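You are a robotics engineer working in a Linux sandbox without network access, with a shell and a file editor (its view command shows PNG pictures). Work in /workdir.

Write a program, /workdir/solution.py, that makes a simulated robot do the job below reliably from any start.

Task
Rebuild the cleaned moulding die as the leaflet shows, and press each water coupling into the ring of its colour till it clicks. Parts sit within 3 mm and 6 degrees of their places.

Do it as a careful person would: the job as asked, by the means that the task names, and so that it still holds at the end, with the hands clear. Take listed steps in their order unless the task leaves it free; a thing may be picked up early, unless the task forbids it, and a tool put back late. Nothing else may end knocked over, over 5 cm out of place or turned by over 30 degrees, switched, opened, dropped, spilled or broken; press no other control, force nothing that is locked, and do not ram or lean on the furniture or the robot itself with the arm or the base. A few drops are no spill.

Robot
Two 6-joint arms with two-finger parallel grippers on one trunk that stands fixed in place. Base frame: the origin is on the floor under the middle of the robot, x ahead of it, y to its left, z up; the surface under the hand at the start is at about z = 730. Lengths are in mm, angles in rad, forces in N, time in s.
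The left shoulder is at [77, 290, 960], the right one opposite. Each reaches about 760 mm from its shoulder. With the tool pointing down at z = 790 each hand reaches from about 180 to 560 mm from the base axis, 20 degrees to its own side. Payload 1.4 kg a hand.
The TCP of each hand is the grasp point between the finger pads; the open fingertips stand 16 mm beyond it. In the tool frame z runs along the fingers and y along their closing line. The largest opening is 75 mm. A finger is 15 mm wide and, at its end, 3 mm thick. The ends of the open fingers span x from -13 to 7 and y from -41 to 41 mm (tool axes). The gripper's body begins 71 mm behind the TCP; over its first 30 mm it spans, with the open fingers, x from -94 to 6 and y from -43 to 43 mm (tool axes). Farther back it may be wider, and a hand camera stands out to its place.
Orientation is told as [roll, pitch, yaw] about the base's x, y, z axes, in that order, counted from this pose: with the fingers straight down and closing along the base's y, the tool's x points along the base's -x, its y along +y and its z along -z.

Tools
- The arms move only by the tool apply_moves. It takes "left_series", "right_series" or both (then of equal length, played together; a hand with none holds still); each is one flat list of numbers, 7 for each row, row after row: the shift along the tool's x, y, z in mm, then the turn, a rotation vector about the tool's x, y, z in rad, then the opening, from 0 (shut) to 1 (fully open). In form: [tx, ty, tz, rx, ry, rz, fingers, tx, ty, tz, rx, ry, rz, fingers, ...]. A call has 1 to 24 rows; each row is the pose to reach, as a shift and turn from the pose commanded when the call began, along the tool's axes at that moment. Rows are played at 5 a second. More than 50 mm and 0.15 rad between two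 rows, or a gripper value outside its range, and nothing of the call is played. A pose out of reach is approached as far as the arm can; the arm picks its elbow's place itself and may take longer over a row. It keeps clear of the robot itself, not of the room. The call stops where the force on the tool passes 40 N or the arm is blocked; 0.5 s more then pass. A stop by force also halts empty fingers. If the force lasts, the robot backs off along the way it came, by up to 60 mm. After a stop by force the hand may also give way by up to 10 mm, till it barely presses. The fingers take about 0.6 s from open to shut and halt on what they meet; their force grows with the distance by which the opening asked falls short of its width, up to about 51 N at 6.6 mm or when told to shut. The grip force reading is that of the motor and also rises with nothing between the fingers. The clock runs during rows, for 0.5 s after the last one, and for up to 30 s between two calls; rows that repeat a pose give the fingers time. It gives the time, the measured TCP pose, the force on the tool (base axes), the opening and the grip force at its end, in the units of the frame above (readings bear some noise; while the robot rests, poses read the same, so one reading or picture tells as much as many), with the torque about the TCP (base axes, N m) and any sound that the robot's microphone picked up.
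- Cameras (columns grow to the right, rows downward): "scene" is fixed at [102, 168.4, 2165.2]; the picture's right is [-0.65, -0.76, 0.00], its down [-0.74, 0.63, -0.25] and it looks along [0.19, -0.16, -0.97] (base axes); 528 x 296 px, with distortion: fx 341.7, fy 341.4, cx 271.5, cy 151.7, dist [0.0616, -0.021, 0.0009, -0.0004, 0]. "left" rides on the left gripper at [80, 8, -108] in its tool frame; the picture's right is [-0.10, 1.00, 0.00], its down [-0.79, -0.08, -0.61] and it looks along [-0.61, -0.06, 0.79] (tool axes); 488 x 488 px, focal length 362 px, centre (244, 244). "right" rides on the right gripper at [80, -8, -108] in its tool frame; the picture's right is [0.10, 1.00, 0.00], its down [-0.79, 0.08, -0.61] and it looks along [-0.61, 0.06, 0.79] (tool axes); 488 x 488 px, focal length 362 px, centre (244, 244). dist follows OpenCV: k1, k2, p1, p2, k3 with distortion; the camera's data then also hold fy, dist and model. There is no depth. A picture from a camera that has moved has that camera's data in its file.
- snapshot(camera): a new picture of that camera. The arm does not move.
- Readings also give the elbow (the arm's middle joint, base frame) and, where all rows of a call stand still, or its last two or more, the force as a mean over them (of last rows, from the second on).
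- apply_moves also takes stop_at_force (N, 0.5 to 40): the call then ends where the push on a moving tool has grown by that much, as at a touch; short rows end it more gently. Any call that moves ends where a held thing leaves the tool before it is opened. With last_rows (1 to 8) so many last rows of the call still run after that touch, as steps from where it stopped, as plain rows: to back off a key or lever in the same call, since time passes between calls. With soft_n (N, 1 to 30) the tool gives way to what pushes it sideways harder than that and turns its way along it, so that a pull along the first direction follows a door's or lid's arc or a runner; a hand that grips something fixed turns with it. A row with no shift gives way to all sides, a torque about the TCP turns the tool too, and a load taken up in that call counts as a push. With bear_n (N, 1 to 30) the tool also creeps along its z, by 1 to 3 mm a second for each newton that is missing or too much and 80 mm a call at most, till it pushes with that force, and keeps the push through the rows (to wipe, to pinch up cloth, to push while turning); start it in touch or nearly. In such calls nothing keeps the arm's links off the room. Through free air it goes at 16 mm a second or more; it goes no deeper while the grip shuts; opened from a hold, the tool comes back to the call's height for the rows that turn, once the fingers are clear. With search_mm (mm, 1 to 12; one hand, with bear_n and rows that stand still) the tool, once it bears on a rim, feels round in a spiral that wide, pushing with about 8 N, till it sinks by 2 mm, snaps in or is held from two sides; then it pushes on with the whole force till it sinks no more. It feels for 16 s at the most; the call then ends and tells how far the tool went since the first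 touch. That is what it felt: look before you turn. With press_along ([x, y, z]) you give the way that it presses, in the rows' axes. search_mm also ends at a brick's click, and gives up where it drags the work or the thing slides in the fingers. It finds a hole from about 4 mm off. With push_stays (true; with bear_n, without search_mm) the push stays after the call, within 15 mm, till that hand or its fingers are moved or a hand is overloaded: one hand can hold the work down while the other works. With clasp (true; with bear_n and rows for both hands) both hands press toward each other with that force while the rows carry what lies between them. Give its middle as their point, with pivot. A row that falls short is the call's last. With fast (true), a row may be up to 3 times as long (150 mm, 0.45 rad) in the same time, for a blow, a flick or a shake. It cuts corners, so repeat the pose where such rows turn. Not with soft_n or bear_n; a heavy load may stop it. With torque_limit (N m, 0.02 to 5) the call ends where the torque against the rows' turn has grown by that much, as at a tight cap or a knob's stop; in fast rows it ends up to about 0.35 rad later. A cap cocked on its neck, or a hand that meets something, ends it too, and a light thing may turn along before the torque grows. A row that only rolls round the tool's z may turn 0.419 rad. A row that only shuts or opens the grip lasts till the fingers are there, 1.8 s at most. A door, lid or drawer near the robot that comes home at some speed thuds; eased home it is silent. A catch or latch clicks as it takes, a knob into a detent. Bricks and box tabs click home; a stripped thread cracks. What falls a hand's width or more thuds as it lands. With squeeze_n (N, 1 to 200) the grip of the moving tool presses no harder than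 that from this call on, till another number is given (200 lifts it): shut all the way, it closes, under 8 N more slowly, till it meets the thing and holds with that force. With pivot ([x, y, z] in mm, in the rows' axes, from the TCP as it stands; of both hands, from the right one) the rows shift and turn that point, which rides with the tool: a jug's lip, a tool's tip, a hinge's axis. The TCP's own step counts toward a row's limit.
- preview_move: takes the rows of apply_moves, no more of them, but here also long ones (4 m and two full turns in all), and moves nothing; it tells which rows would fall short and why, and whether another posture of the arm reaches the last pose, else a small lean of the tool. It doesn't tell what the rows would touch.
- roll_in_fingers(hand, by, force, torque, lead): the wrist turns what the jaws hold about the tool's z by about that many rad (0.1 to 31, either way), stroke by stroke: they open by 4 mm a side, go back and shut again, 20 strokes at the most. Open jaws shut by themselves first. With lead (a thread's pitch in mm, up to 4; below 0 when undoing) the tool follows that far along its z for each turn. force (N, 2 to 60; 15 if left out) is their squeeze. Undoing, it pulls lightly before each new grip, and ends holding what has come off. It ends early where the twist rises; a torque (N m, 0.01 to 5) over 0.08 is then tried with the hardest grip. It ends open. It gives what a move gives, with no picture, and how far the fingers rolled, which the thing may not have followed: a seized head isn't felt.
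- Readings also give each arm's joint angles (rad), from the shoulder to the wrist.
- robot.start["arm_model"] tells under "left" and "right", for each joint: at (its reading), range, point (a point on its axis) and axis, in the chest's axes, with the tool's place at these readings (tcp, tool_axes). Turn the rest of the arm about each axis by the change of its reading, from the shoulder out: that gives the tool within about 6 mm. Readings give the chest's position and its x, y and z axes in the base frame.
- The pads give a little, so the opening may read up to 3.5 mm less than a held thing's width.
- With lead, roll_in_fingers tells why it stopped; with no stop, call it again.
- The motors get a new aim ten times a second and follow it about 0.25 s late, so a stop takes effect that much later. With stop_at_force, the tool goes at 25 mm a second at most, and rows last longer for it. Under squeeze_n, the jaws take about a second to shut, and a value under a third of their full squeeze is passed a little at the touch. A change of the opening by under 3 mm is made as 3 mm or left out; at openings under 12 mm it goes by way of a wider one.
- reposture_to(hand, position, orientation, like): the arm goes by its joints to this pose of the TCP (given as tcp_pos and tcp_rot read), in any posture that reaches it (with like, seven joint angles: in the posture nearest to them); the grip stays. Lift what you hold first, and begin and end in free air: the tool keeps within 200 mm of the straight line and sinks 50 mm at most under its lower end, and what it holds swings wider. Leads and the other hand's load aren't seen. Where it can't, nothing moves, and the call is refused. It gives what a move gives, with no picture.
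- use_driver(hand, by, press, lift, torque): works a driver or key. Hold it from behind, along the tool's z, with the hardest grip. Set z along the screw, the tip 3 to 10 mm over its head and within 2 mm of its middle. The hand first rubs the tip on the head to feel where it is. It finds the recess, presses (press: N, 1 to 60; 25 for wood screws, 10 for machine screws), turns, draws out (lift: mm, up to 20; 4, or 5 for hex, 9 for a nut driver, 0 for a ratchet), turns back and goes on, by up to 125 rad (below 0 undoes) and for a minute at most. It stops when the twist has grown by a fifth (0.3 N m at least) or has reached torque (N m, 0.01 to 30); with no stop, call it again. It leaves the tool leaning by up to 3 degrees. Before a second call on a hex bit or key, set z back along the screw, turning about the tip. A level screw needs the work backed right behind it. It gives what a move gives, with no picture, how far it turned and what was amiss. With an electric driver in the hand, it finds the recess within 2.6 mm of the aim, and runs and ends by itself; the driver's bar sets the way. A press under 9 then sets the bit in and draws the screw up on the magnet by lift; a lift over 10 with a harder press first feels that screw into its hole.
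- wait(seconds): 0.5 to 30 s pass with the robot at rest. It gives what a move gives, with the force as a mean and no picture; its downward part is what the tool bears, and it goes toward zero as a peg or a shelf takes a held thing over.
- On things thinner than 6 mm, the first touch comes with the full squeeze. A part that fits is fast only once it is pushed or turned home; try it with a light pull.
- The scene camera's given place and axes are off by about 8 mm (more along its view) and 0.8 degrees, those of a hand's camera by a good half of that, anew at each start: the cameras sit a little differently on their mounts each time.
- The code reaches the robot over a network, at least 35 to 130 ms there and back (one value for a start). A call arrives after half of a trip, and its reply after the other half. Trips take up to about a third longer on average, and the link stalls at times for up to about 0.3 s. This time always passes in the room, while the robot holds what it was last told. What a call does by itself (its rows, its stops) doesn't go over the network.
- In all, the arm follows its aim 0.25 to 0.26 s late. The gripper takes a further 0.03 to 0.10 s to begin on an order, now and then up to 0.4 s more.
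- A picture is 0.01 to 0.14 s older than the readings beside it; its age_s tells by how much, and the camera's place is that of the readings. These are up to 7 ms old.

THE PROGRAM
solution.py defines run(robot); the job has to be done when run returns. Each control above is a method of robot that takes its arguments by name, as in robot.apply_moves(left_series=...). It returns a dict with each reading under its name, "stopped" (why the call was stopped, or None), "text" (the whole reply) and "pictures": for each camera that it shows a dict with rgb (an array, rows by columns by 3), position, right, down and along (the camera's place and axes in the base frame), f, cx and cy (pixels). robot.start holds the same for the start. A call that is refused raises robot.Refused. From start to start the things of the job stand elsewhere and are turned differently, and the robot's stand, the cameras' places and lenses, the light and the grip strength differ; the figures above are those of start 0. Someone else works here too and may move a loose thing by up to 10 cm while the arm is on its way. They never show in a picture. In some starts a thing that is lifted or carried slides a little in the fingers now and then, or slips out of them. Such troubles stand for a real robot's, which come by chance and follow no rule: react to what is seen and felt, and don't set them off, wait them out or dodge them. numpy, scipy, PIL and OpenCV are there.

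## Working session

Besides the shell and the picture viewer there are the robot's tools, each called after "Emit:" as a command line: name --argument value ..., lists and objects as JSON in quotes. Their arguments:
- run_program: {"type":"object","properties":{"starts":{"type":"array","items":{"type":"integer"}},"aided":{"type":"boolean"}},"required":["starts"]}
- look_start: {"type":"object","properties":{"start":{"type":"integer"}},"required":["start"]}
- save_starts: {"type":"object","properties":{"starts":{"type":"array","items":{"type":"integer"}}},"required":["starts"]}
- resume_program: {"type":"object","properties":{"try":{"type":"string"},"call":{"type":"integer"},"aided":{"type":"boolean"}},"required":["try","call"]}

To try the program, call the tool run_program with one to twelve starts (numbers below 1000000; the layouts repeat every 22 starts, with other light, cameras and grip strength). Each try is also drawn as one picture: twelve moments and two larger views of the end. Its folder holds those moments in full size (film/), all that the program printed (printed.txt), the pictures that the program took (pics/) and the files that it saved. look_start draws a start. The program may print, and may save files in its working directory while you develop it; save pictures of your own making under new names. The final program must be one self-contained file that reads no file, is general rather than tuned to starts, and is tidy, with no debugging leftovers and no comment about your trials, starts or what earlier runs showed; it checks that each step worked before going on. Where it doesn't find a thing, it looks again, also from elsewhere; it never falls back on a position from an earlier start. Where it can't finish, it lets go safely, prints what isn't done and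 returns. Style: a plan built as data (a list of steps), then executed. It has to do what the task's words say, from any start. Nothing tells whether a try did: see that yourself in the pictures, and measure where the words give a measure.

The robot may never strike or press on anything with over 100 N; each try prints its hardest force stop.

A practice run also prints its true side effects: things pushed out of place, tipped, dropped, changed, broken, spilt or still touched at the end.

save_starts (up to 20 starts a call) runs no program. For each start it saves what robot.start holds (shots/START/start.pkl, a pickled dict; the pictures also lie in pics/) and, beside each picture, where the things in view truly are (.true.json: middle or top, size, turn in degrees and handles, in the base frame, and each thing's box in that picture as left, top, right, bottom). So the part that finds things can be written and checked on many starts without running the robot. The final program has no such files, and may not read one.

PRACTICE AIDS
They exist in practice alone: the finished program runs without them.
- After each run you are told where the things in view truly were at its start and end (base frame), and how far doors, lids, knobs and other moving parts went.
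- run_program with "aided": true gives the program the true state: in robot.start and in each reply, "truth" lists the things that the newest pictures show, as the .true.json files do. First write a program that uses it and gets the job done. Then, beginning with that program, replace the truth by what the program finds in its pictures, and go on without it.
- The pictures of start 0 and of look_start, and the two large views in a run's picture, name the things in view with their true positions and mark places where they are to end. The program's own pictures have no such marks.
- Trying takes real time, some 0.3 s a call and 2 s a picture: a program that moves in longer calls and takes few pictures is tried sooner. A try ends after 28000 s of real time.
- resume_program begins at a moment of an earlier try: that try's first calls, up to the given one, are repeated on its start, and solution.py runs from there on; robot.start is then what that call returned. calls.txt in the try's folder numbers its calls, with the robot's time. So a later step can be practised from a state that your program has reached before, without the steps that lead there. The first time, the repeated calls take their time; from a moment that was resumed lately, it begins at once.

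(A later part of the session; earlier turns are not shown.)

```bash
cd /workdir && cat src/g_wsearch.py src/h_arm.py src/i_look.py
```

```text
SURE = 0.66


def attitudes(shape):
    """Groups of ways in which a shape may rest on the bench, the likeliest first."""
    if isinstance(shape, Turned):
        headings = about(EZ, np.arange(20) * np.pi / 10)
        tilted = [np.concatenate([headings @ about(EY, tilt) for tilt in tilts])
                  for tilts in ([np.pi / 2], [0.3], [1.3, 1.9], [0.7, 1.0])]
        return [np.eye(3)[None], *tilted, DOWN[None]]
    headings = about(EZ, np.arange(16) * np.pi / 16)
    tilted = [R @ headings for R in turn(np.array([EX, EY, -EX, -EY]) * 0.33)]
    return [headings, *tilted, headings @ turn(EX * np.pi / 2), headings @ turn(EY * np.pi / 2)]


def twins(part):
    """Other names and poses that fill much the same space, so that only edges tell them from this one."""
    if isinstance(part.shape, Turned):
        turns = [DOWN]
    elif part.shape.holes:
        turns = [turn(EZ * np.pi / 2)]
    else:
        turns = [*about(EY, np.arange(1, 4) * np.pi / 2)]
    kin = [name for name in SHAPES if name != part.name and "pillar" in name and "pillar" in part.name]
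    return [(part.name, part.pose @ frame(R)) for R in turns] + [(name, part.pose) for name in kin]


def racked(shape):
    """Poses in those holes of the racks that take this shape."""
    if isinstance(shape, Box):
        return []
    stem = shape.z[shape.r.argmax()]
    return [frame(p=[*(rack.middle[:2] + (x, y)), max(MAT + rack.shape.height - stem, MAT + shape.height / 2)])
            for rack in RACKS for x, y, r in rack.shape.holes if r >= shape.r[1]]


def guesses(votes, shape, rotations, ground, count):
    """Resting poses, well apart, at which a shape agrees best with the colours seen."""
    colour = max(set(shape.core[1]) - {"brass"} or {"brass"})
    thick = cv2.blur(votes.share[colour].max(0).astype(np.float32), (2 * int(shape.half.min() / 4) + 1,) * 2)
    spots = np.argwhere(thick > 0.25)
    spots = spots[np.argsort(-thick[tuple(spots.T)])[:5000]] * votes.pitch + votes.low[:2]
    spots = np.c_[spots, np.zeros(len(spots))]
    skin = shape.skin(max(4.0, shape.reach / 3))
    batches = []
    for R in rotations:
        points = skin @ R.T
        under = points[points[:, 2] < points[:, 2].min() + 25]
        resting = frame(R, spots - ground.headroom(spots[:, None] + under)[:, None] * EZ)
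        scores = votes.agreement(shape, resting)
        best = np.argsort(-scores)[:300]
        batches.append((resting[best], scores[best]))
    poses, scores = joined(batches)
    chosen = []
    while len(chosen) < count and len(scores) and scores.max() > 0.06:
        chosen.append(poses[scores.argmax()])
        apart = norm(poses[:, :2, 3] - chosen[-1][:2, 3]) > 0.6 * shape.reach
        poses, scores = poses[apart], scores[apart]
    return chosen


def knob_evidence(part, views, others):
    """From -1 to 1: how much more grooved a coupling looks at its upper end than at its lower one."""
    grooves = [[1.5], [1.5]]
    for view in views:
        eye, hiding = apply(inv(part.pose), view.eye), in_the_way(view, part, others)
        for end, found in zip((1, -1), grooves):
            z, angle = np.meshgrid(1 + end * steps(11.5, 16.5, 0.5), np.arctan2(eye[1], eye[0]) + steps(-0.9, 0.9, 0.2))
            points = apply(part.pose, np.stack([4.4 * np.cos(angle), 4.4 * np.sin(angle), z], -1).reshape(-1, 3))
            if -0.75 < end * unit(eye)[2] < 0.87 and view.sees(points, hiding).mean() > 0.9:
                tone = sample(view.tones, view.project(points)).reshape(z.shape + (3,)).mean((0, 2))
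                found.append(np.abs(tone[:-4] - 2 * tone[2:-2] + tone[4:]).max())
    return float(np.clip(np.log(np.mean(grooves[0]) / np.mean(grooves[1])), -1, 1))


def overlaps(thing, others):
    def inside(a, b):
        return (b.distance(apply(a.pose, a.shape.core[0])) < -0.5).mean() > 0.1

    return any(inside(thing, other) or inside(other, thing) for other in others
               if norm(other.middle - thing.middle) < other.shape.reach + thing.shape.reach)


class Search:
    """A search for parts in a region: colours suggest where they are, and edges decide."""

    def __init__(self, views, known, low, high):
        plain = RACKS + [STICKER]
        self.views, self.known, self.solid = views, known, [thing for thing in known if thing not in plain]
        self.votes = Votes(views, [*low, TABLE + 1], [*high, 42], 2.0, plain, self.solid)
        self.ground = Heights.table().plus([BOARD] + known)
        self.narrowed = Heights(cv2.erode(self.ground.cells, np.ones((5, 5), np.uint8)))
        self.rivals, self.sure, self.hinted = [], [], []

    def judge(self, name, pose):
        """The part fitted from this pose, with its merit."""
        part, others = Thing(SHAPES[name], pose, name), self.known + self.sure
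        tilt = 0.003 if abs(pose[2, 2]) > 0.9999 else 0.1
        views = best_views(self.views, part, others, 7)
        count, share, _ = fit_thing(part, views, others, (6, 4, 3, 2), [4, 4, 3, tilt, tilt, 0.2])
        skin = apply(part.pose, part.shape.skin(3.0))
        afloat = max(self.ground.headroom(skin), -self.narrowed.headroom(skin))
        afloat = min([afloat] + [norm(seat[:3, 3] - part.middle) for seat in racked(part.shape) + self.hinted])
        part.merit = (share * count / (count + 25) + 0.5 * min(self.votes.agreement(part.shape, part.pose), 0.45)
                      + 0.03 * (part.pose[2, 2] - np.clip(afloat - 1.5, 0, 5)) - 0.02)
        if "coupling" in name:
            part.merit += 0.06 * (knob_evidence(part, views, others) - 0.6) - 0.1 * (part.pose[2, 2] < -0.8)
        return part

    def weigh(self, name, pose):
        """The likeliest readings of what lies near this pose."""
        best, others = self.judge(name, pose), self.known + self.sure
        if best.merit < SURE:
            part, boxy = Thing(best.shape, pose), isinstance(best.shape, Box)
            axis = pose[:3, np.abs(pose[2, :3]).argmax()] if boxy else EZ
            angles = steps(-1.5, 1.5, 0.14) if boxy else np.unique(steps(-0.3, 0.3, 0.15) * (abs(pose[2, 2]) < 1))
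            span = steps(-0.42 * part.shape.reach, 0.42 * part.shape.reach, 2.1)
            pose = scan(part, best_views(self.views, part, others, 5), others, about(axis, angles),
                        np.column_stack(combinations(span, span, [0])))
            best = max(best, self.judge(name, pose), key=lambda part: part.merit)
        return [best] + [self.judge(*twin) for twin in twins(best) if best.merit > 0.4]

    def choose(self, wanted):
        chosen = []
        for part in sorted(self.rivals, key=lambda part: -part.merit):
            if sum(c.name == part.name for c in chosen) < wanted.count(part.name) and not overlaps(part, chosen + self.solid * (part.merit < 0.5 or not self.hinted or norm(self.hinted[0][:3, 3] - part.middle) > 8)):
                chosen.append(part)
        return chosen

    def find(self, wanted, hint=None):
        """The best reading for each name in a list, the surest first; hint is a part as it was last known."""
        def complete(name):
            return sum(part.name == name for part in self.sure) == wanted.count(name)

        if hint:
            self.hinted = [hint.pose]
            self.rivals += self.weigh(hint.name, hint.pose)
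        for rank in range(7):
            for name, shape in SHAPES.items():
                if complete(name) or rank >= len(attitudes(shape)):
                    continue
                poses = [pose for pose in racked(shape) if rank == 0 and self.votes.agreement(shape, pose) > 0.1]
                patience = len(poses) + (8 if rank == 0 else 3)
                for pose in poses + guesses(self.votes, shape, attitudes(shape)[rank], self.narrowed, 16):
                    if patience > 0 and not complete(name) and not overlaps(Thing(shape, pose), self.sure):
                        tried = self.weigh(name, pose)
                        self.rivals += tried
                        patience -= max(part.merit for part in tried) < SURE
                        self.sure = [part for part in self.choose(wanted) if part.merit > SURE]
        return self.choose(wanted)


# -------------------------------------------------------------- moving an arm

ROWS_PER_CALL = 24
FRICTION = 1e-3 * np.array([4, 10.5, 9, 7, 3, 4])        # rad, by which the joints trail their command
TREMBLE = 0.018 * np.array([0.6, 1, -1, 1, 1, 1])      # rad, a little more than the joints stick


class Trouble(Exception):
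    """A step did not go as planned."""


def trunk_room(tools, shoulder):
    """How far the hand, at frames in the base frame, stays from the robot's cross-beam and its own foot."""
    points = apply(tools, [[0, 0, 0], [-44, 0, -70], [-44, 0, -220], [80, 0, -108]])
    beam = np.hypot(np.maximum(points[..., 0] - 145, 0), points[..., 2] - 840) - [72, 96, 126, 48]
    return np.minimum(beam, norm(points[..., :2] - shoulder[:2]) - [135, 160, 150, 100]).min(-1)


class Arm:
    """One arm, moved in world coordinates through its calibration."""

    def __init__(self, robot, side, base):
        self.robot, self.side, self.sign = robot, side, 1 if side == "left" else -1
        self.reply, self.chain = robot.start, Chain(robot.start, side)
        picture = robot.start["pictures"][side]
        self.lens = Lens(picture)
        self.cal = Calibration(self.chain, inv(self.read) @ picture_frame(picture), base)
        self.posture = self.command = self.q            # where the joints should be, and what they are told
        self.trim, self.trend = np.zeros(6), np.zeros(6)
        self.force, self.point = 0.0, np.zeros(3)       # the upward force (N) that a point of the tool exerts
        self.opening, self.in_step, self.refused = OPENING, True, []

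    def reading(self, name):
        return np.array(self.reply[f"{self.side}_{name}"], float)

    @property
    def read(self):
        return frame(Rotation.from_euler("xyz", self.reading("tcp_rot")).as_matrix() @ DOWN, self.reading("tcp_pos"))

    @property
    def q(self):
        return self.chain.inverse(self.read)

    @property
    def gap(self):
        return float(self.reading("finger_gap"))

    @property
    def empty(self):
        return self.gap < 3

    @property
    def tool(self):
        return self.cal.tool(self.q, self.trend)

    @property
    def aim(self):
        """Where the tool was last told to be."""
        return self.cal.tool(self.posture)

    @property
    def foot(self):
        return apply(self.cal.foot(self.cal.x), self.chain.shoulder)

    def radial(self, point):
        return np.arctan2(*(point - self.foot).T[1::-1])

    def rows(self, commands):
        moves = inv(self.chain.forward(self.command)) @ self.chain.forward(commands)
        turns = turn_of(moves[:, :3, :3])
        for before, after in zip(turns, turns[1:]):
            if norm(after - before) > np.pi:
                after -= 2 * np.pi * unit(after)
        table = np.c_[moves[:, :3, 3], turns, np.full(len(moves), self.opening / OPENING)]
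        return {f"{self.side}_series": table.ravel().tolist()}

    def play(self, postures, force=None, shake=None, **options):
        """Goes through joint postures, one a row, while the force changes evenly; gives the replies' text.

        Each joint is told more by what friction and force take from it.
        """
        postures, force, text = np.asarray(postures), self.force if force is None else force, ""
        trends = np.array(list(itertools.accumulate(np.diff([self.posture, *postures], axis=0) / 0.002,
                                                    lambda trend, step: np.clip(trend + step, -1, 1), initial=self.trend)))
        forces = np.linspace(self.force, force, len(postures) + 1)[1:, None]
        commands = postures + self.trim + forces * self.chain.give(postures, self.point)
        commands += trends[1:] * FRICTION if shake is None else shake
        self.force, self.posture, self.trend = force, postures[-1], trends[-1] * (shake is None)
        while len(commands):
            count = max(1, (np.abs(commands[:ROWS_PER_CALL] - self.command).sum(1) < 2.5).cumprod().sum())
            self.reply = self.robot.apply_moves(**self.rows(commands[:count]), **options)
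            self.command, commands, text = commands[count - 1], commands[count:], text + self.reply["text"]
            if self.reply["stopped"] or "out of reach" in self.reply["text"]:
                self.lose_command()
                raise Trouble(f"the {self.side} arm: {self.reply['stopped'] or 'fell short'}")
        if self.opening == 0 and self.empty:
            raise Trouble(f"the {self.side} hand is empty")
        return text

    def lose_command(self):
        """After the robot has moved by itself, the measured pose has to stand in for the commanded one."""
        self.posture = self.command = self.q
        self.force, self.trim, self.trend, self.in_step = 0.0, np.zeros(6), np.zeros(6), False

    def regain_command(self):
        tool = self.chain.forward(self.command)
        self.reply = self.robot.reposture_to(
            hand=self.side, position=tool[:3, 3].tolist(), like=self.reading("joint angles").tolist(),
            orientation=Rotation.from_matrix(tool[:3, :3] @ DOWN).as_euler("xyz").tolist())
        self.in_step = True

    def way(self, start, end, pace):
        """Postures along a line in joint space, at most pace mm apart."""
        ends = self.chain.forward(np.linspace(start, end, 9))
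        moves = difference(ends[1:], ends[:-1])
        count = 8 * max(norm(moves[:, :3]).max() / pace, norm(moves[:, 3:]).max() / 0.12)
        return np.linspace(start, end, int(max(count, np.abs(end - start).max() / 0.13)) + 2)[1:]

    def line(self, start, end, pace):
        """Postures along a straight line between two frames."""
        move = difference(end, start)
        count = int(max(norm(move[:3]) / pace, norm(move[3:]) / 0.08)) + 1
        return self.cal.joints(nudged(start, np.arange(1, count + 1)[:, None] / count * move))

    def slide(self, tool, pace=5.0, force=None, **options):
        """Moves along a straight line."""
        return self.play(self.line(self.aim, tool, pace), force, **options)

    def go(self, tool, heights, load=np.zeros((0, 3))):
        """Travels to a frame over whatever stands in the way; False if no way is found."""
        if not self.in_step:
            self.regain_command()
        for start, up, *across, down in itertools.islice(self.routes(tool, heights, load), 5):
            postures = [*self.line(start, up, 20)]
            for q in self.cal.joints(np.array(across)):
                postures += [postures[-1], *self.way(postures[-1], q, 25 if len(load) else 40)]
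            postures += [postures[-1]] * 2 + [*self.line(across[-1], down, 15)] + [self.cal.joints(down)] * 2
            some = np.array(postures)[np.linspace(0, len(postures) - 1, 20).astype(int)]
            if "fall short" not in self.robot.preview_move(**self.rows(some))["text"]:
                self.trim = np.zeros(6)
                self.play(postures)
                return True
        self.refused.append(tool)
        return False

    def tremble(self):
        """Comes to rest with a dying shake, which frees the joints from their friction."""
        swings = np.repeat(np.linspace(1, 0, 10) * (-1.0) ** np.arange(10), 2)
        self.play([self.posture] * len(swings), shake=swings[:, None] * TREMBLE)

    def miss(self, point):
        """What a point of the tool lacks of being where it should be."""
        return apply(self.aim, point) - apply(self.tool, point)

    def make_up(self, nudge):
        """Tells the joints that much more from now on."""
        self.trim = self.trim + self.cal.joints(nudged(self.aim, nudge)) - self.cal.joints(self.aim)

    def settle(self, tool, point):
        """Brings a point of the tool to rest where this frame has it."""
        self.slide(tool, 10)
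        for _ in range(3):
            self.tremble()
            if norm(self.miss(point) * [1, 1, 0.2]) < 1.2:
                break
            self.make_up(0.7 * difference(self.aim, self.tool))

    def creep(self, tool, point):
        """Moves along a straight line in small steps, and steers a point of the tool along it."""
        for posture in self.line(self.aim, tool, 3):
            self.play([posture])
            self.make_up(np.r_[np.clip(0.45 * self.miss(point), -1, 1), 0, 0, 0])

    def feel(self, force):
        """Lets the robot feel downwards for a hole, and push in."""
        self.reply = self.robot.apply_moves(**self.rows(np.array([self.command] * 2)), bear_n=force, search_mm=5,
                                            press_along=(-self.read[2, :3]).tolist())
        self.lose_command()

    def grip(self, opening, rows=4, **options):
        self.opening = float(np.clip(opening, 0, OPENING))
        return self.play([self.posture] * rows, **options)

    def look(self):
        picture = self.robot.snapshot(camera=self.side)["pictures"][self.side]
        mount = self.cal.mount()
        view = View(picture["rgb"], self.lens, self.tool @ mount, self.lens.free(mount, self.gap))
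        view.readings = self.q, self.trend
        return view

    def can_reach(self, tools, least=0.05):
        """Whether the joints have room at these frames, the hand is clear of the robot and none was refused."""
        room = trunk_room(inv(self.cal.foot(self.cal.x)) @ tools, self.chain.shoulder)
        good = (self.cal.margin(tools) > least) & (room > 0)
        close = good & (room < 60)
        if close.any():
            good[close] = trunk_room(self.chain.forward(self.cal.joints(tools[close])), self.chain.shoulder) > 0
        for refused in self.refused:
            good &= (norm(tools[:, :3, 3] - refused[:3, 3]) > 60) | ((tools[:, :3, :3] * refused[:3, :3]).sum((1, 2)) < 2.9)
        return good

    def routes(self, tool, heights, load):
        """Yields frames to pass on the way to a frame: up, across and down, no higher than needed."""
        start, points = self.aim, np.vstack([hand_points(max(self.opening, self.gap), self.cal.mount()), load])
        heights, bearing = heights.grown(8), (self.radial(start[:3, 3]) + self.radial(tool[:3, 3])) / 2
        middle = frame(tool_axes(bearing, 0.15), self.foot + 330 * (turn(bearing * EZ) @ EX))
        for level in (-20, 5, 30, 50, 70, 90, 110, 135, 160):
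            up, over = (shifted(T, max(level - T[2, 3], 0) * EZ) for T in (start, tool))
            middle[2, 3] = max(level, 100)
            for across in ([up, over], [up, middle, over]):
                corners = self.cal.joints(np.array(across))
                passed = self.cal.tool(np.vstack([np.linspace(a, b, 50) for a, b in zip(corners, corners[1:])]))
                if self.can_reach(passed[3:], 0.0).all() and heights.headroom(apply(passed, points)).min() > 13:
                    yield [start, *across, tool]


# ---------------------------------------------------------- where to look from

def viewpoints(arm, targets, distances, heights, leans=(-0.25, 0.0, 0.25, 0.5), rolls=(0.0,), room=25):
    """Tool frames in reach and clear of things that put one of the targets before the fingertips."""
    targets = np.atleast_2d(targets)
    index, distance, yaw, lean, roll = combinations(np.arange(len(targets)), distances, np.linspace(-1.5, 1.5, 9), leans, rolls)
    axes, mount = tool_axes(arm.radial(targets[index]) + yaw, lean, roll), arm.cal.mount()
    spot = mount[:3, 3] + distance[:, None] * (mount[:3, :3] @ unit([0, -0.28, 1]))
    tools = frame(axes, targets[index] - (axes @ spot[..., None])[..., 0])
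    tools = tools[arm.can_reach(tools, 0.1)]
    return tools[heights.headroom(apply(tools, hand_points(OPENING, mount)[::3])) > room]


def sight(arm, tools, points, heights):
    """For each frame and point: how sharply the camera would see it, and from which direction."""
    cameras = tools @ arm.cal.mount()
    local = apply(inv(cameras), points)
    rays = cameras[:, None, :3, 3] - points
    sharp = sample(arm.lens.free(arm.cal.mount(), OPENING), arm.lens.project(local * [1.08, 1.08, 1])) * (local[..., 2] > 60)
    rays, distance = unit(rays), norm(rays)
    for along in (6, 14, 24, 36, 50, 70, 95):
        passing = points + along * rays
        sharp = sharp * (passing[..., 2] > heights.at(passing))
    return sharp * np.clip(rays[..., 2] * 2.5 - 0.5, 0, 1) * 250 / np.maximum(distance, 200), rays


def tour(arm, tools, points, heights, count, earlier=()):
    """Yields frames, one after the other, that add most to seeing the points from many sides."""
    sharp, rays = sight(arm, tools, points, heights)
    worth = sharp.copy()

    def discount(seen, directions):
        alike = np.exp(((rays * directions).sum(-1) - 1) / 0.09)
        worth[:] *= 1 - np.minimum(seen, 1) * (0.35 + 0.6 * alike)

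    for view in earlier:
        discount(view.sees(points) * 250 / norm(view.eye - points), unit(view.eye - points))
    for _ in range(min(count, len(tools))):
        travel = np.abs(arm.cal.joints(tools) - arm.posture).max(1)
        best = np.argmax(worth.sum(1) * (1 - 0.06 * travel))
        yield tools[best]
        discount(sharp[best], rays[best])
        worth[best] = 0
```

```bash
cd /workdir && cat src/j_grips.py src/k_bench.py
```

```text
# --------------------------------------------------------- choosing the grips
# Risks are rough numbers that add up; 1 is about as bad as two more moves of a part.

class Grips:
    """Ways to hold a part: its frames in tool axes, each with its width and its risk."""

    def __init__(self, poses, widths, risks):
        self.poses, self.widths, self.risks = np.asarray(poses), np.asarray(widths), np.asarray(risks)


def held_poses(shape):
    """Frames of a shape between the fingers."""
    swings = about(EY, np.arange(48) * np.pi / 24)
    if isinstance(shape, Box):
        faces = np.concatenate([about(EZ, [0, np.pi / 2]), about(EX, [np.pi / 2, -np.pi / 2])])
        k, face, x, z = combinations(np.arange(0, 48, 2), np.arange(4), np.arange(-7, 10, 4), np.arange(6, 23, 2.5))
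        return frame(swings[k] @ DOWN @ faces[face], np.c_[x, 0 * x, z])
    depths = np.array([11.5, 10, 8, 4.5])
    k, level, z = combinations(np.arange(-18, 19), steps(3 - shape.half[2], shape.half[2] - 2, 3.5), depths)
    sideways = frame(swings[k] @ DOWN, np.c_[0 * z + 0.5, 0 * z, z]) @ frame(p=-level[:, None] * EZ)
    endways = [frame(turn(side * EX * np.pi / 2), [0.5, 0, z]) for side in (-1, 1) for z in depths]
    return np.concatenate([sideways, endways])


@functools.cache
def grips_of(shape):
    """The grips in which the pads bear well on a shape."""
    skin, found = shape.skin(1.3 if isinstance(shape, Turned) else 2.5), []
    for pose in held_poses(shape):
        x, y, z = (points := apply(pose, skin)).T
        between = (x < FINGER_FRONT + 1.5) & (z < FINGER_TIP + 1.5) & (x > finger_back(z) - 1.5)
        width = 2 * np.abs(y[between]).max(initial=0)
        bite = np.min([6.7 - x, 14.1 - z, x + np.minimum(12 - z / 2, 9), z + 15], 0)
        touched = (np.abs(y) > width / 2 - 0.3) & (bite > 0)
        if touched.sum() > 3 and width < 60 and z.min() > -45:
            span = norm(points[touched].std(0) * [1, 0, 1])
            offset = points[touched].mean(0) * [1, 0, 1] - pose[:3, 3]
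            risk = (2.5 * np.exp(-min(bite[touched].max(), 5.5) / 1.3) + 1.5 * np.exp(-span / 1.3)
                    + 0.03 * norm(cross(offset, pose[:3, 2])) + 0.004 * norm(offset))
            if risk < 0.9:
                found.append((pose, width, risk))
    return Grips(*zip(*found))


def levelled(pose):
    """A round part's pose, spun so that its y axis is level."""
    axis = pose[:3, 2]
    side = unit(cross(EZ, axis) if abs(axis[2]) < 0.9999 else cross(axis, EX))
    return frame(np.c_[cross(side, axis), side, axis], pose[:3, 3])


class Place:
    """Where a part rests, depth mm deep in a hole, and the poses in which a hand may have it there.

    From a slack hole a part may be let go aslant: it rights itself.
    """

    def __init__(self, shape, pose, depth=0.0, risk=0.0, spins=48, slack=False):
        self.shape, self.pose, self.depth, self.slack = shape, pose, depth, slack
        self.mouth = pose[2, 3] - shape.half[2] + depth
        origin, spins = (pose, 2) if isinstance(shape, Box) else (levelled(pose), spins)
        spin, tilt = combinations(np.arange(spins) * 2 * np.pi / spins, [0, 0.13, 0.26] if slack else [0])
        mouth = frame(p=(depth - shape.half[2]) * EZ)
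        aslant = shifted(mouth @ frame(about(EY, tilt)), shape.half[0] * tilt[:, None] * EZ) @ inv(mouth)
        self.poses, self.risks, self.exact = origin @ frame(about(EZ, spin)) @ aslant, risk + 1.2 * tilt, tilt == 0

    def putting(self, grips):
        """What putting a part here adds to the risk; a leaning hand's camera sees a tight hole badly."""
        lean = np.arccos(np.clip(-slants(self.poses, grips)[2], -1, 1))
        return self.risks[:, None] + 3 * np.maximum(lean - 0.45, 0) * (self.depth > 0 and not self.slack)


class Room:
    """What a hand has to keep clear of: fixed things, and loose ones, which fall at a touch."""

    RADII = (0, 2, 4, 7, 11)
    WEIGHTS = np.array([0.1, 0.35, 0.12, 0.04, 0.0, 1.0, 1.3, 0.6, 0.2, 0.05])
    SOFTNESS = np.repeat([1.0, 2.5], 5)

    def __init__(self, fixed, loose):
        self.heights = fixed.plus(loose)
        maps = fixed, Heights(np.full_like(fixed.cells, 3 * TABLE)).plus(loose)
        self.cells = np.stack([heights.grown(r).cells.ravel() for heights in maps for r in self.RADII], -1)

    def headroom(self, tools, points):
        """For each frame and each map: how far the lowest of the points is above what stands near it."""
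        rows = np.float32(shifted(tools, np.r_[0.5 - Heights.CORNER, 0])[:, :3].transpose(1, 2, 0))
        x, y, z = np.float32(np.c_[points, np.ones(len(points))]) @ rows
        under = self.cells.take(x.astype(np.int32) * np.int32(Heights.SIZE[1]) + y.astype(np.int32), 0, mode="clip")
        return np.subtract(z[..., None], under, out=under).min(0)

    def risk(self, headroom):
        risk = np.exp(-np.maximum(headroom, 0) / self.SOFTNESS) @ self.WEIGHTS
        return np.where(headroom[..., [0, 5]].min(-1) < 0, np.inf, risk)


def way_out(tools):
    """The direction nearest to straight up in which the open fingers slide off a part."""
    closing = tools[..., :3, 1]
    return unit(EZ - closing * closing[..., 2:])


def slants(poses, grips):
    """For each pose of a part and each grip: how steeply the tool's x, y and z axes rise."""
    return [poses[:, 2, :3] @ grips.poses[:, axis, :3].T for axis in range(3)]


def rate(arm, poses, grips, room, plays=(5,)):
    """For each pose of a part and each grip: the risk of having the hand there, and the best play of the fingers."""
    risks, best_play = np.full((2, len(poses), len(grips.poses)), np.inf)
    back, roll, up = slants(poses, grips)
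    pairs, body = np.argwhere((up < -0.36) & (np.abs(roll) < 0.45) & (back < 0.6)), body_points(arm.cal.mount())
    for chunk in np.array_split(pairs, len(pairs) // 2000 + 1):
        tools = poses[chunk[:, 0]] @ inv(grips.poses[chunk[:, 1]])
        keep = room.headroom(tools, np.vstack([[0, 0, 12], body[::7] - 4 * EZ]))[:, 0] > 0
        keep[keep] = arm.can_reach(tools[keep], 0.03)
        keep[keep] = arm.can_reach(shifted(tools[keep], 45 * EZ), 0.02)
        (i, k), tools = chunk[keep].T, tools[keep]

        def fingers(play, lift=0):
            aside, above = tools[:, :3, 1] * (grips.widths[k, None] / 2 + play), lift * way_out(tools)
            return np.minimum(*[room.headroom(shifted(tools, side * aside + above), FINGER * [1, side, 1])
                                for side in (-1, 1)])

        shut, lifts = room.headroom(tools, body) - 4, [0]
        if len(plays) > 1:
            shut, lifts = np.minimum(shut, fingers(0)), [0, 15]
        options = [room.risk(np.min([shut] + [fingers(play, lift) for lift in lifts], 0)) + 2 * np.exp(-play / 1.6)
                   for play in plays]
        posture = 0.6 * np.exp((0.03 - arm.cal.margin(tools)) / 0.06) + 0.6 * (1 + up[i, k]) + 2 * roll[i, k] ** 2
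        risks[i, k], best_play[i, k] = np.min(options, 0) + posture, np.array(plays)[np.argmin(options, 0)]
    return risks, best_play


def resting_turns(shape):
    """The ways in which a shape may be laid down between two grips."""
    if isinstance(shape, Turned):
        return turn(EY * np.pi / 2)[None]
    return np.concatenate([about(EX, np.arange(3) * np.pi / 2), turn(EY * np.pi / 2)[None]])


def stages(shape, things):
    """Free places where a part can wait: on the mat before the die, or in a hole."""
    x, y, heading, k = combinations([-165, -125], np.arange(-150, 151, 60), np.arange(24) * np.pi / 12,
                                    np.arange(len(resting_turns(shape))))
    poses = frame(about(EZ, heading) @ resting_turns(shape)[k], np.c_[x, y, 0 * x])
    poses = shifted(poses, (MAT - apply(poses, shape.corners)[..., 2].min(1))[:, None] * EZ)
    places = [Place(shape, pose, risk=0.1, spins=2) for pose in poses]
    if isinstance(shape, Turned):
        stem = shape.z[shape.r.argmax()] + shape.half[2]
        places += [Place(shape, frame(p=[-150, y, MAT + shape.half[2]]), risk=0.8, spins=24) for y in range(-150, 151, 60)]
        places += [Place(shape, pose, min(stem, 12), 0.3, 24) for pose in racked(shape)]
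        places += [Place(shape, frame(p=[x, y, shape.half[2] - stem]), stem, 0.1, 24, slack=True)
                   for x, y, r in PILLAR_HOLES if shape.r[1] + 1.5 < r < shape.r.max() - 1]
    return [place for place in places if all(thing.distance(place.pose[:3, 3]) > shape.half[0] + 22 for thing in things)]


class Move:
    """One carry of a part: by which arm, in which grip, from which frame of the tool and to which place."""

    def __init__(self, arm, held, width, play, tool, place, risk):
        self.arm, self.held, self.width, self.play = arm, held, width, play
        self.tool, self.place, self.risk = tool, place, risk


CARRY = 0.5


def first_move(arms, part, goals, between, room):
    """The first of the least risky series of carries that brings a part to one of the goals, or None."""
    grips, start, places = grips_of(part.shape), Place(part.shape, part.pose), goals + between
    poses, extra, exact = joined([(place.poses, place.putting(grips), place.exact) for place in places])
    firsts = np.cumsum([0] + [len(place.poses) for place in places[:-1]])
    picks = [rate(arm, start.poses, grips, room, (3, 5.5, 9)) for arm in arms]
    takes, puts = [], []
    for arm in arms:
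        risks = rate(arm, poses, grips, room)[0]
        takes.append(np.minimum.reduceat(np.where(exact[:, None], risks, np.inf), firsts) + grips.risks + CARRY)
        puts.append(np.minimum.reduceat(risks + extra, firsts))
    takes, puts = np.array(takes), np.array(puts)
    rest = np.r_[np.zeros(len(goals)), np.full(len(between), np.inf)]
    for _ in range(3):
        rest = np.minimum(rest, (takes + (puts + rest[:, None]).min(1, keepdims=True)).min((0, 2)))
    onward = puts + rest[:, None]
    total = np.array([risks for risks, _ in picks]) + (onward.min(1) + grips.risks + CARRY)[:, None]
    a, i, k = np.unravel_index(total.argmin(), total.shape)
    if np.isinf(total[a, i, k]):
        return None
    return Move(arms[a], grips.poses[k], grips.widths[k], picks[a][1][i, k], start.poses[i] @ inv(grips.poses[k]),
                places[onward[a, :, k].argmin()], total[a, i, k])


# ------------------------------------------------------ keeping track of things

class Bench:
    """What is known of the things on the bench."""

    def __init__(self, names):
        self.names, self.furniture, self.loose, self.fitted = names, [], [], []
        self.ground = Heights.table().plus([BOARD, DIE] + RACKS)

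    def things(self, without=None):
        return [DIE] + RACKS + self.furniture + [part for part in self.loose + self.fitted if part is not without]

    def heights(self, without=None):
        return self.ground.plus([part for part in self.loose + self.fitted if part is not without])

    def room(self, without=None):
        return Room(self.ground.plus(self.fitted), [part for part in self.loose if part is not without])

    def missing(self):
        """The names of the parts whose places are not known."""
        return list((Counter(self.names) - Counter(part.name for part in self.loose + self.fitted)).elements())

    def search(self, views, low, high, lost=None):
        """Checks the loose parts in a region against new views, and seeks those that are missing."""
        for part in [part for part in self.loose if (low < part.middle[:2]).all() and (part.middle[:2] < high).all()]:
            others, trial = self.things(part), Thing(part.shape, part.pose)
            count, share, _ = fit_thing(trial, best_views(views, part, others, 5), others, (3, 2), [1, 1, 1, 0.02, 0.02, 0.04])
            if 0 < share < 0.45 and count / share > 80:
                self.loose.remove(part)
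        if self.missing():
            search = Search(views, self.things(), low, high)
            self.loose += [part for part in search.find(self.missing(), lost) if part.merit > 0.5]

    def align(self, view, roughly, blockers):
        """Sets a view's camera right by the landmarks in it: (points matched, covariance)."""
        guess = view.camera
        reaches, spread = ((8, 6, 4, 3, 2, 2), (3.0, 0.01)) if roughly else ((3, 2, 2), (0.7, 0.002))
        count, share, covariance = align_camera(view, landmarks([part.middle for part in self.fitted]), reaches, spread, blockers)
        if count > 60 and share > 0.55:
            return count, covariance
        view.camera = guess
        return 0, None

    def look(self, arm, load=None):
        """Takes a picture, and corrects the arm's calibration by it."""
        arm.cal.local = np.eye(4)
        view, blockers = arm.look(), self.things(load and load.part)
        if load:
            self.align(view, True, blockers + [Thing(load.part.shape, arm.tool @ load.held)])
        else:
            count, covariance = self.align(view, True, blockers)
            if count:
                arm.cal.learn(*view.readings, view.camera, covariance)
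            if count < 150:
                view.camera = arm.tool @ arm.cal.mount()
                self.align(view, False, blockers)
        arm.cal.local = view.camera @ inv(arm.tool @ arm.cal.mount())
        return view

    def confirm(self, part, view, place=None):
        """Whether a view shows a loose part about where it should be; if so, its pose is set right."""
        if place and place.depth and not place.slack:
            turns, shifts, spread = np.eye(3)[None], steps(-1, place.depth, 0.7)[:, None] * EZ, [0.4, 0.4, 2, 0.01, 0.01, 0.02]
        else:
            upright = isinstance(part.shape, Turned) and part.pose[2, 2] > 0.995
            x, y = combinations(steps(-7, 7, 1), steps(-7, 7, 1))
            turns, shifts = about(EZ, [0] if upright else steps(-0.3, 0.3, 0.075)), np.c_[x, y, 0 * x]
            spread = [4, 4, 0.4, 0.012, 0.012, 0.1]
        seen, share = best_fit(part, view, self.things(part), turns, shifts, spread)
        if share > 0.55:
            part.pose = seen
        return share > 0.55

    def accept(self, name, seat):
        """Whether a part of this name sits at a seat; it then counts as fitted."""
        for part in self.loose:
            off = part.middle - seat.pose[:3, 3]
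            if part.name == name and norm(off[:2]) < 2.2 and off[2] < 2 and part.pose[2, 2] > 0.996:
                self.loose.remove(part)
                self.fitted.append(part)
                part.pose = shifted(part.pose, -off[2] * EZ)
                return True
        return False


def best_fit(thing, view, others, turns, shifts, spread):
    """The better of two fits, from the thing's pose and from the best of a scan: (pose, share of edges seen)."""
    fits = []
    for pose in (thing.pose, scan(thing, [view], others, turns, shifts)):
        trial = Thing(thing.shape, pose)
        count, share, _ = fit_thing(trial, [view], others, (5, 4, 3, 2, 2), spread)
        fits.append((trial.pose, share * min(1, count / 30)))
    return max(fits, key=lambda fit: fit[1])


class Load:
    """A part in a hand: its frame in tool axes, and the width at which it is held."""

    def __init__(self, part, held, width):
        self.part, self.held, self.width = part, held, width

    @property
    def points(self):
        return apply(self.held, self.part.shape.skin(6.0))

    @property
    def tip(self):
        return apply(self.held, -self.part.shape.half[2] * EZ)

    def measure(self, arm, view):
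        """Finds how the part sits between the fingers; False if the view does not show it."""
        mount = arm.cal.mount()
        close = View(view.rgb, arm.lens, mount, arm.lens.free(mount, arm.gap, True))
        x, z = combinations(steps(-6, 6, 1), steps(-4, 10, 1))
        held, share = best_fit(Thing(self.part.shape, self.held), close, [], about(EY, steps(-0.3, 0.3, 0.05)),
                               np.c_[x, 0 * x, z], [2.5, 0.4, 1.5, 0.01, 0.04, 0.01])
        if share > 0.45:
            self.held = held
        return share > 0.45
```

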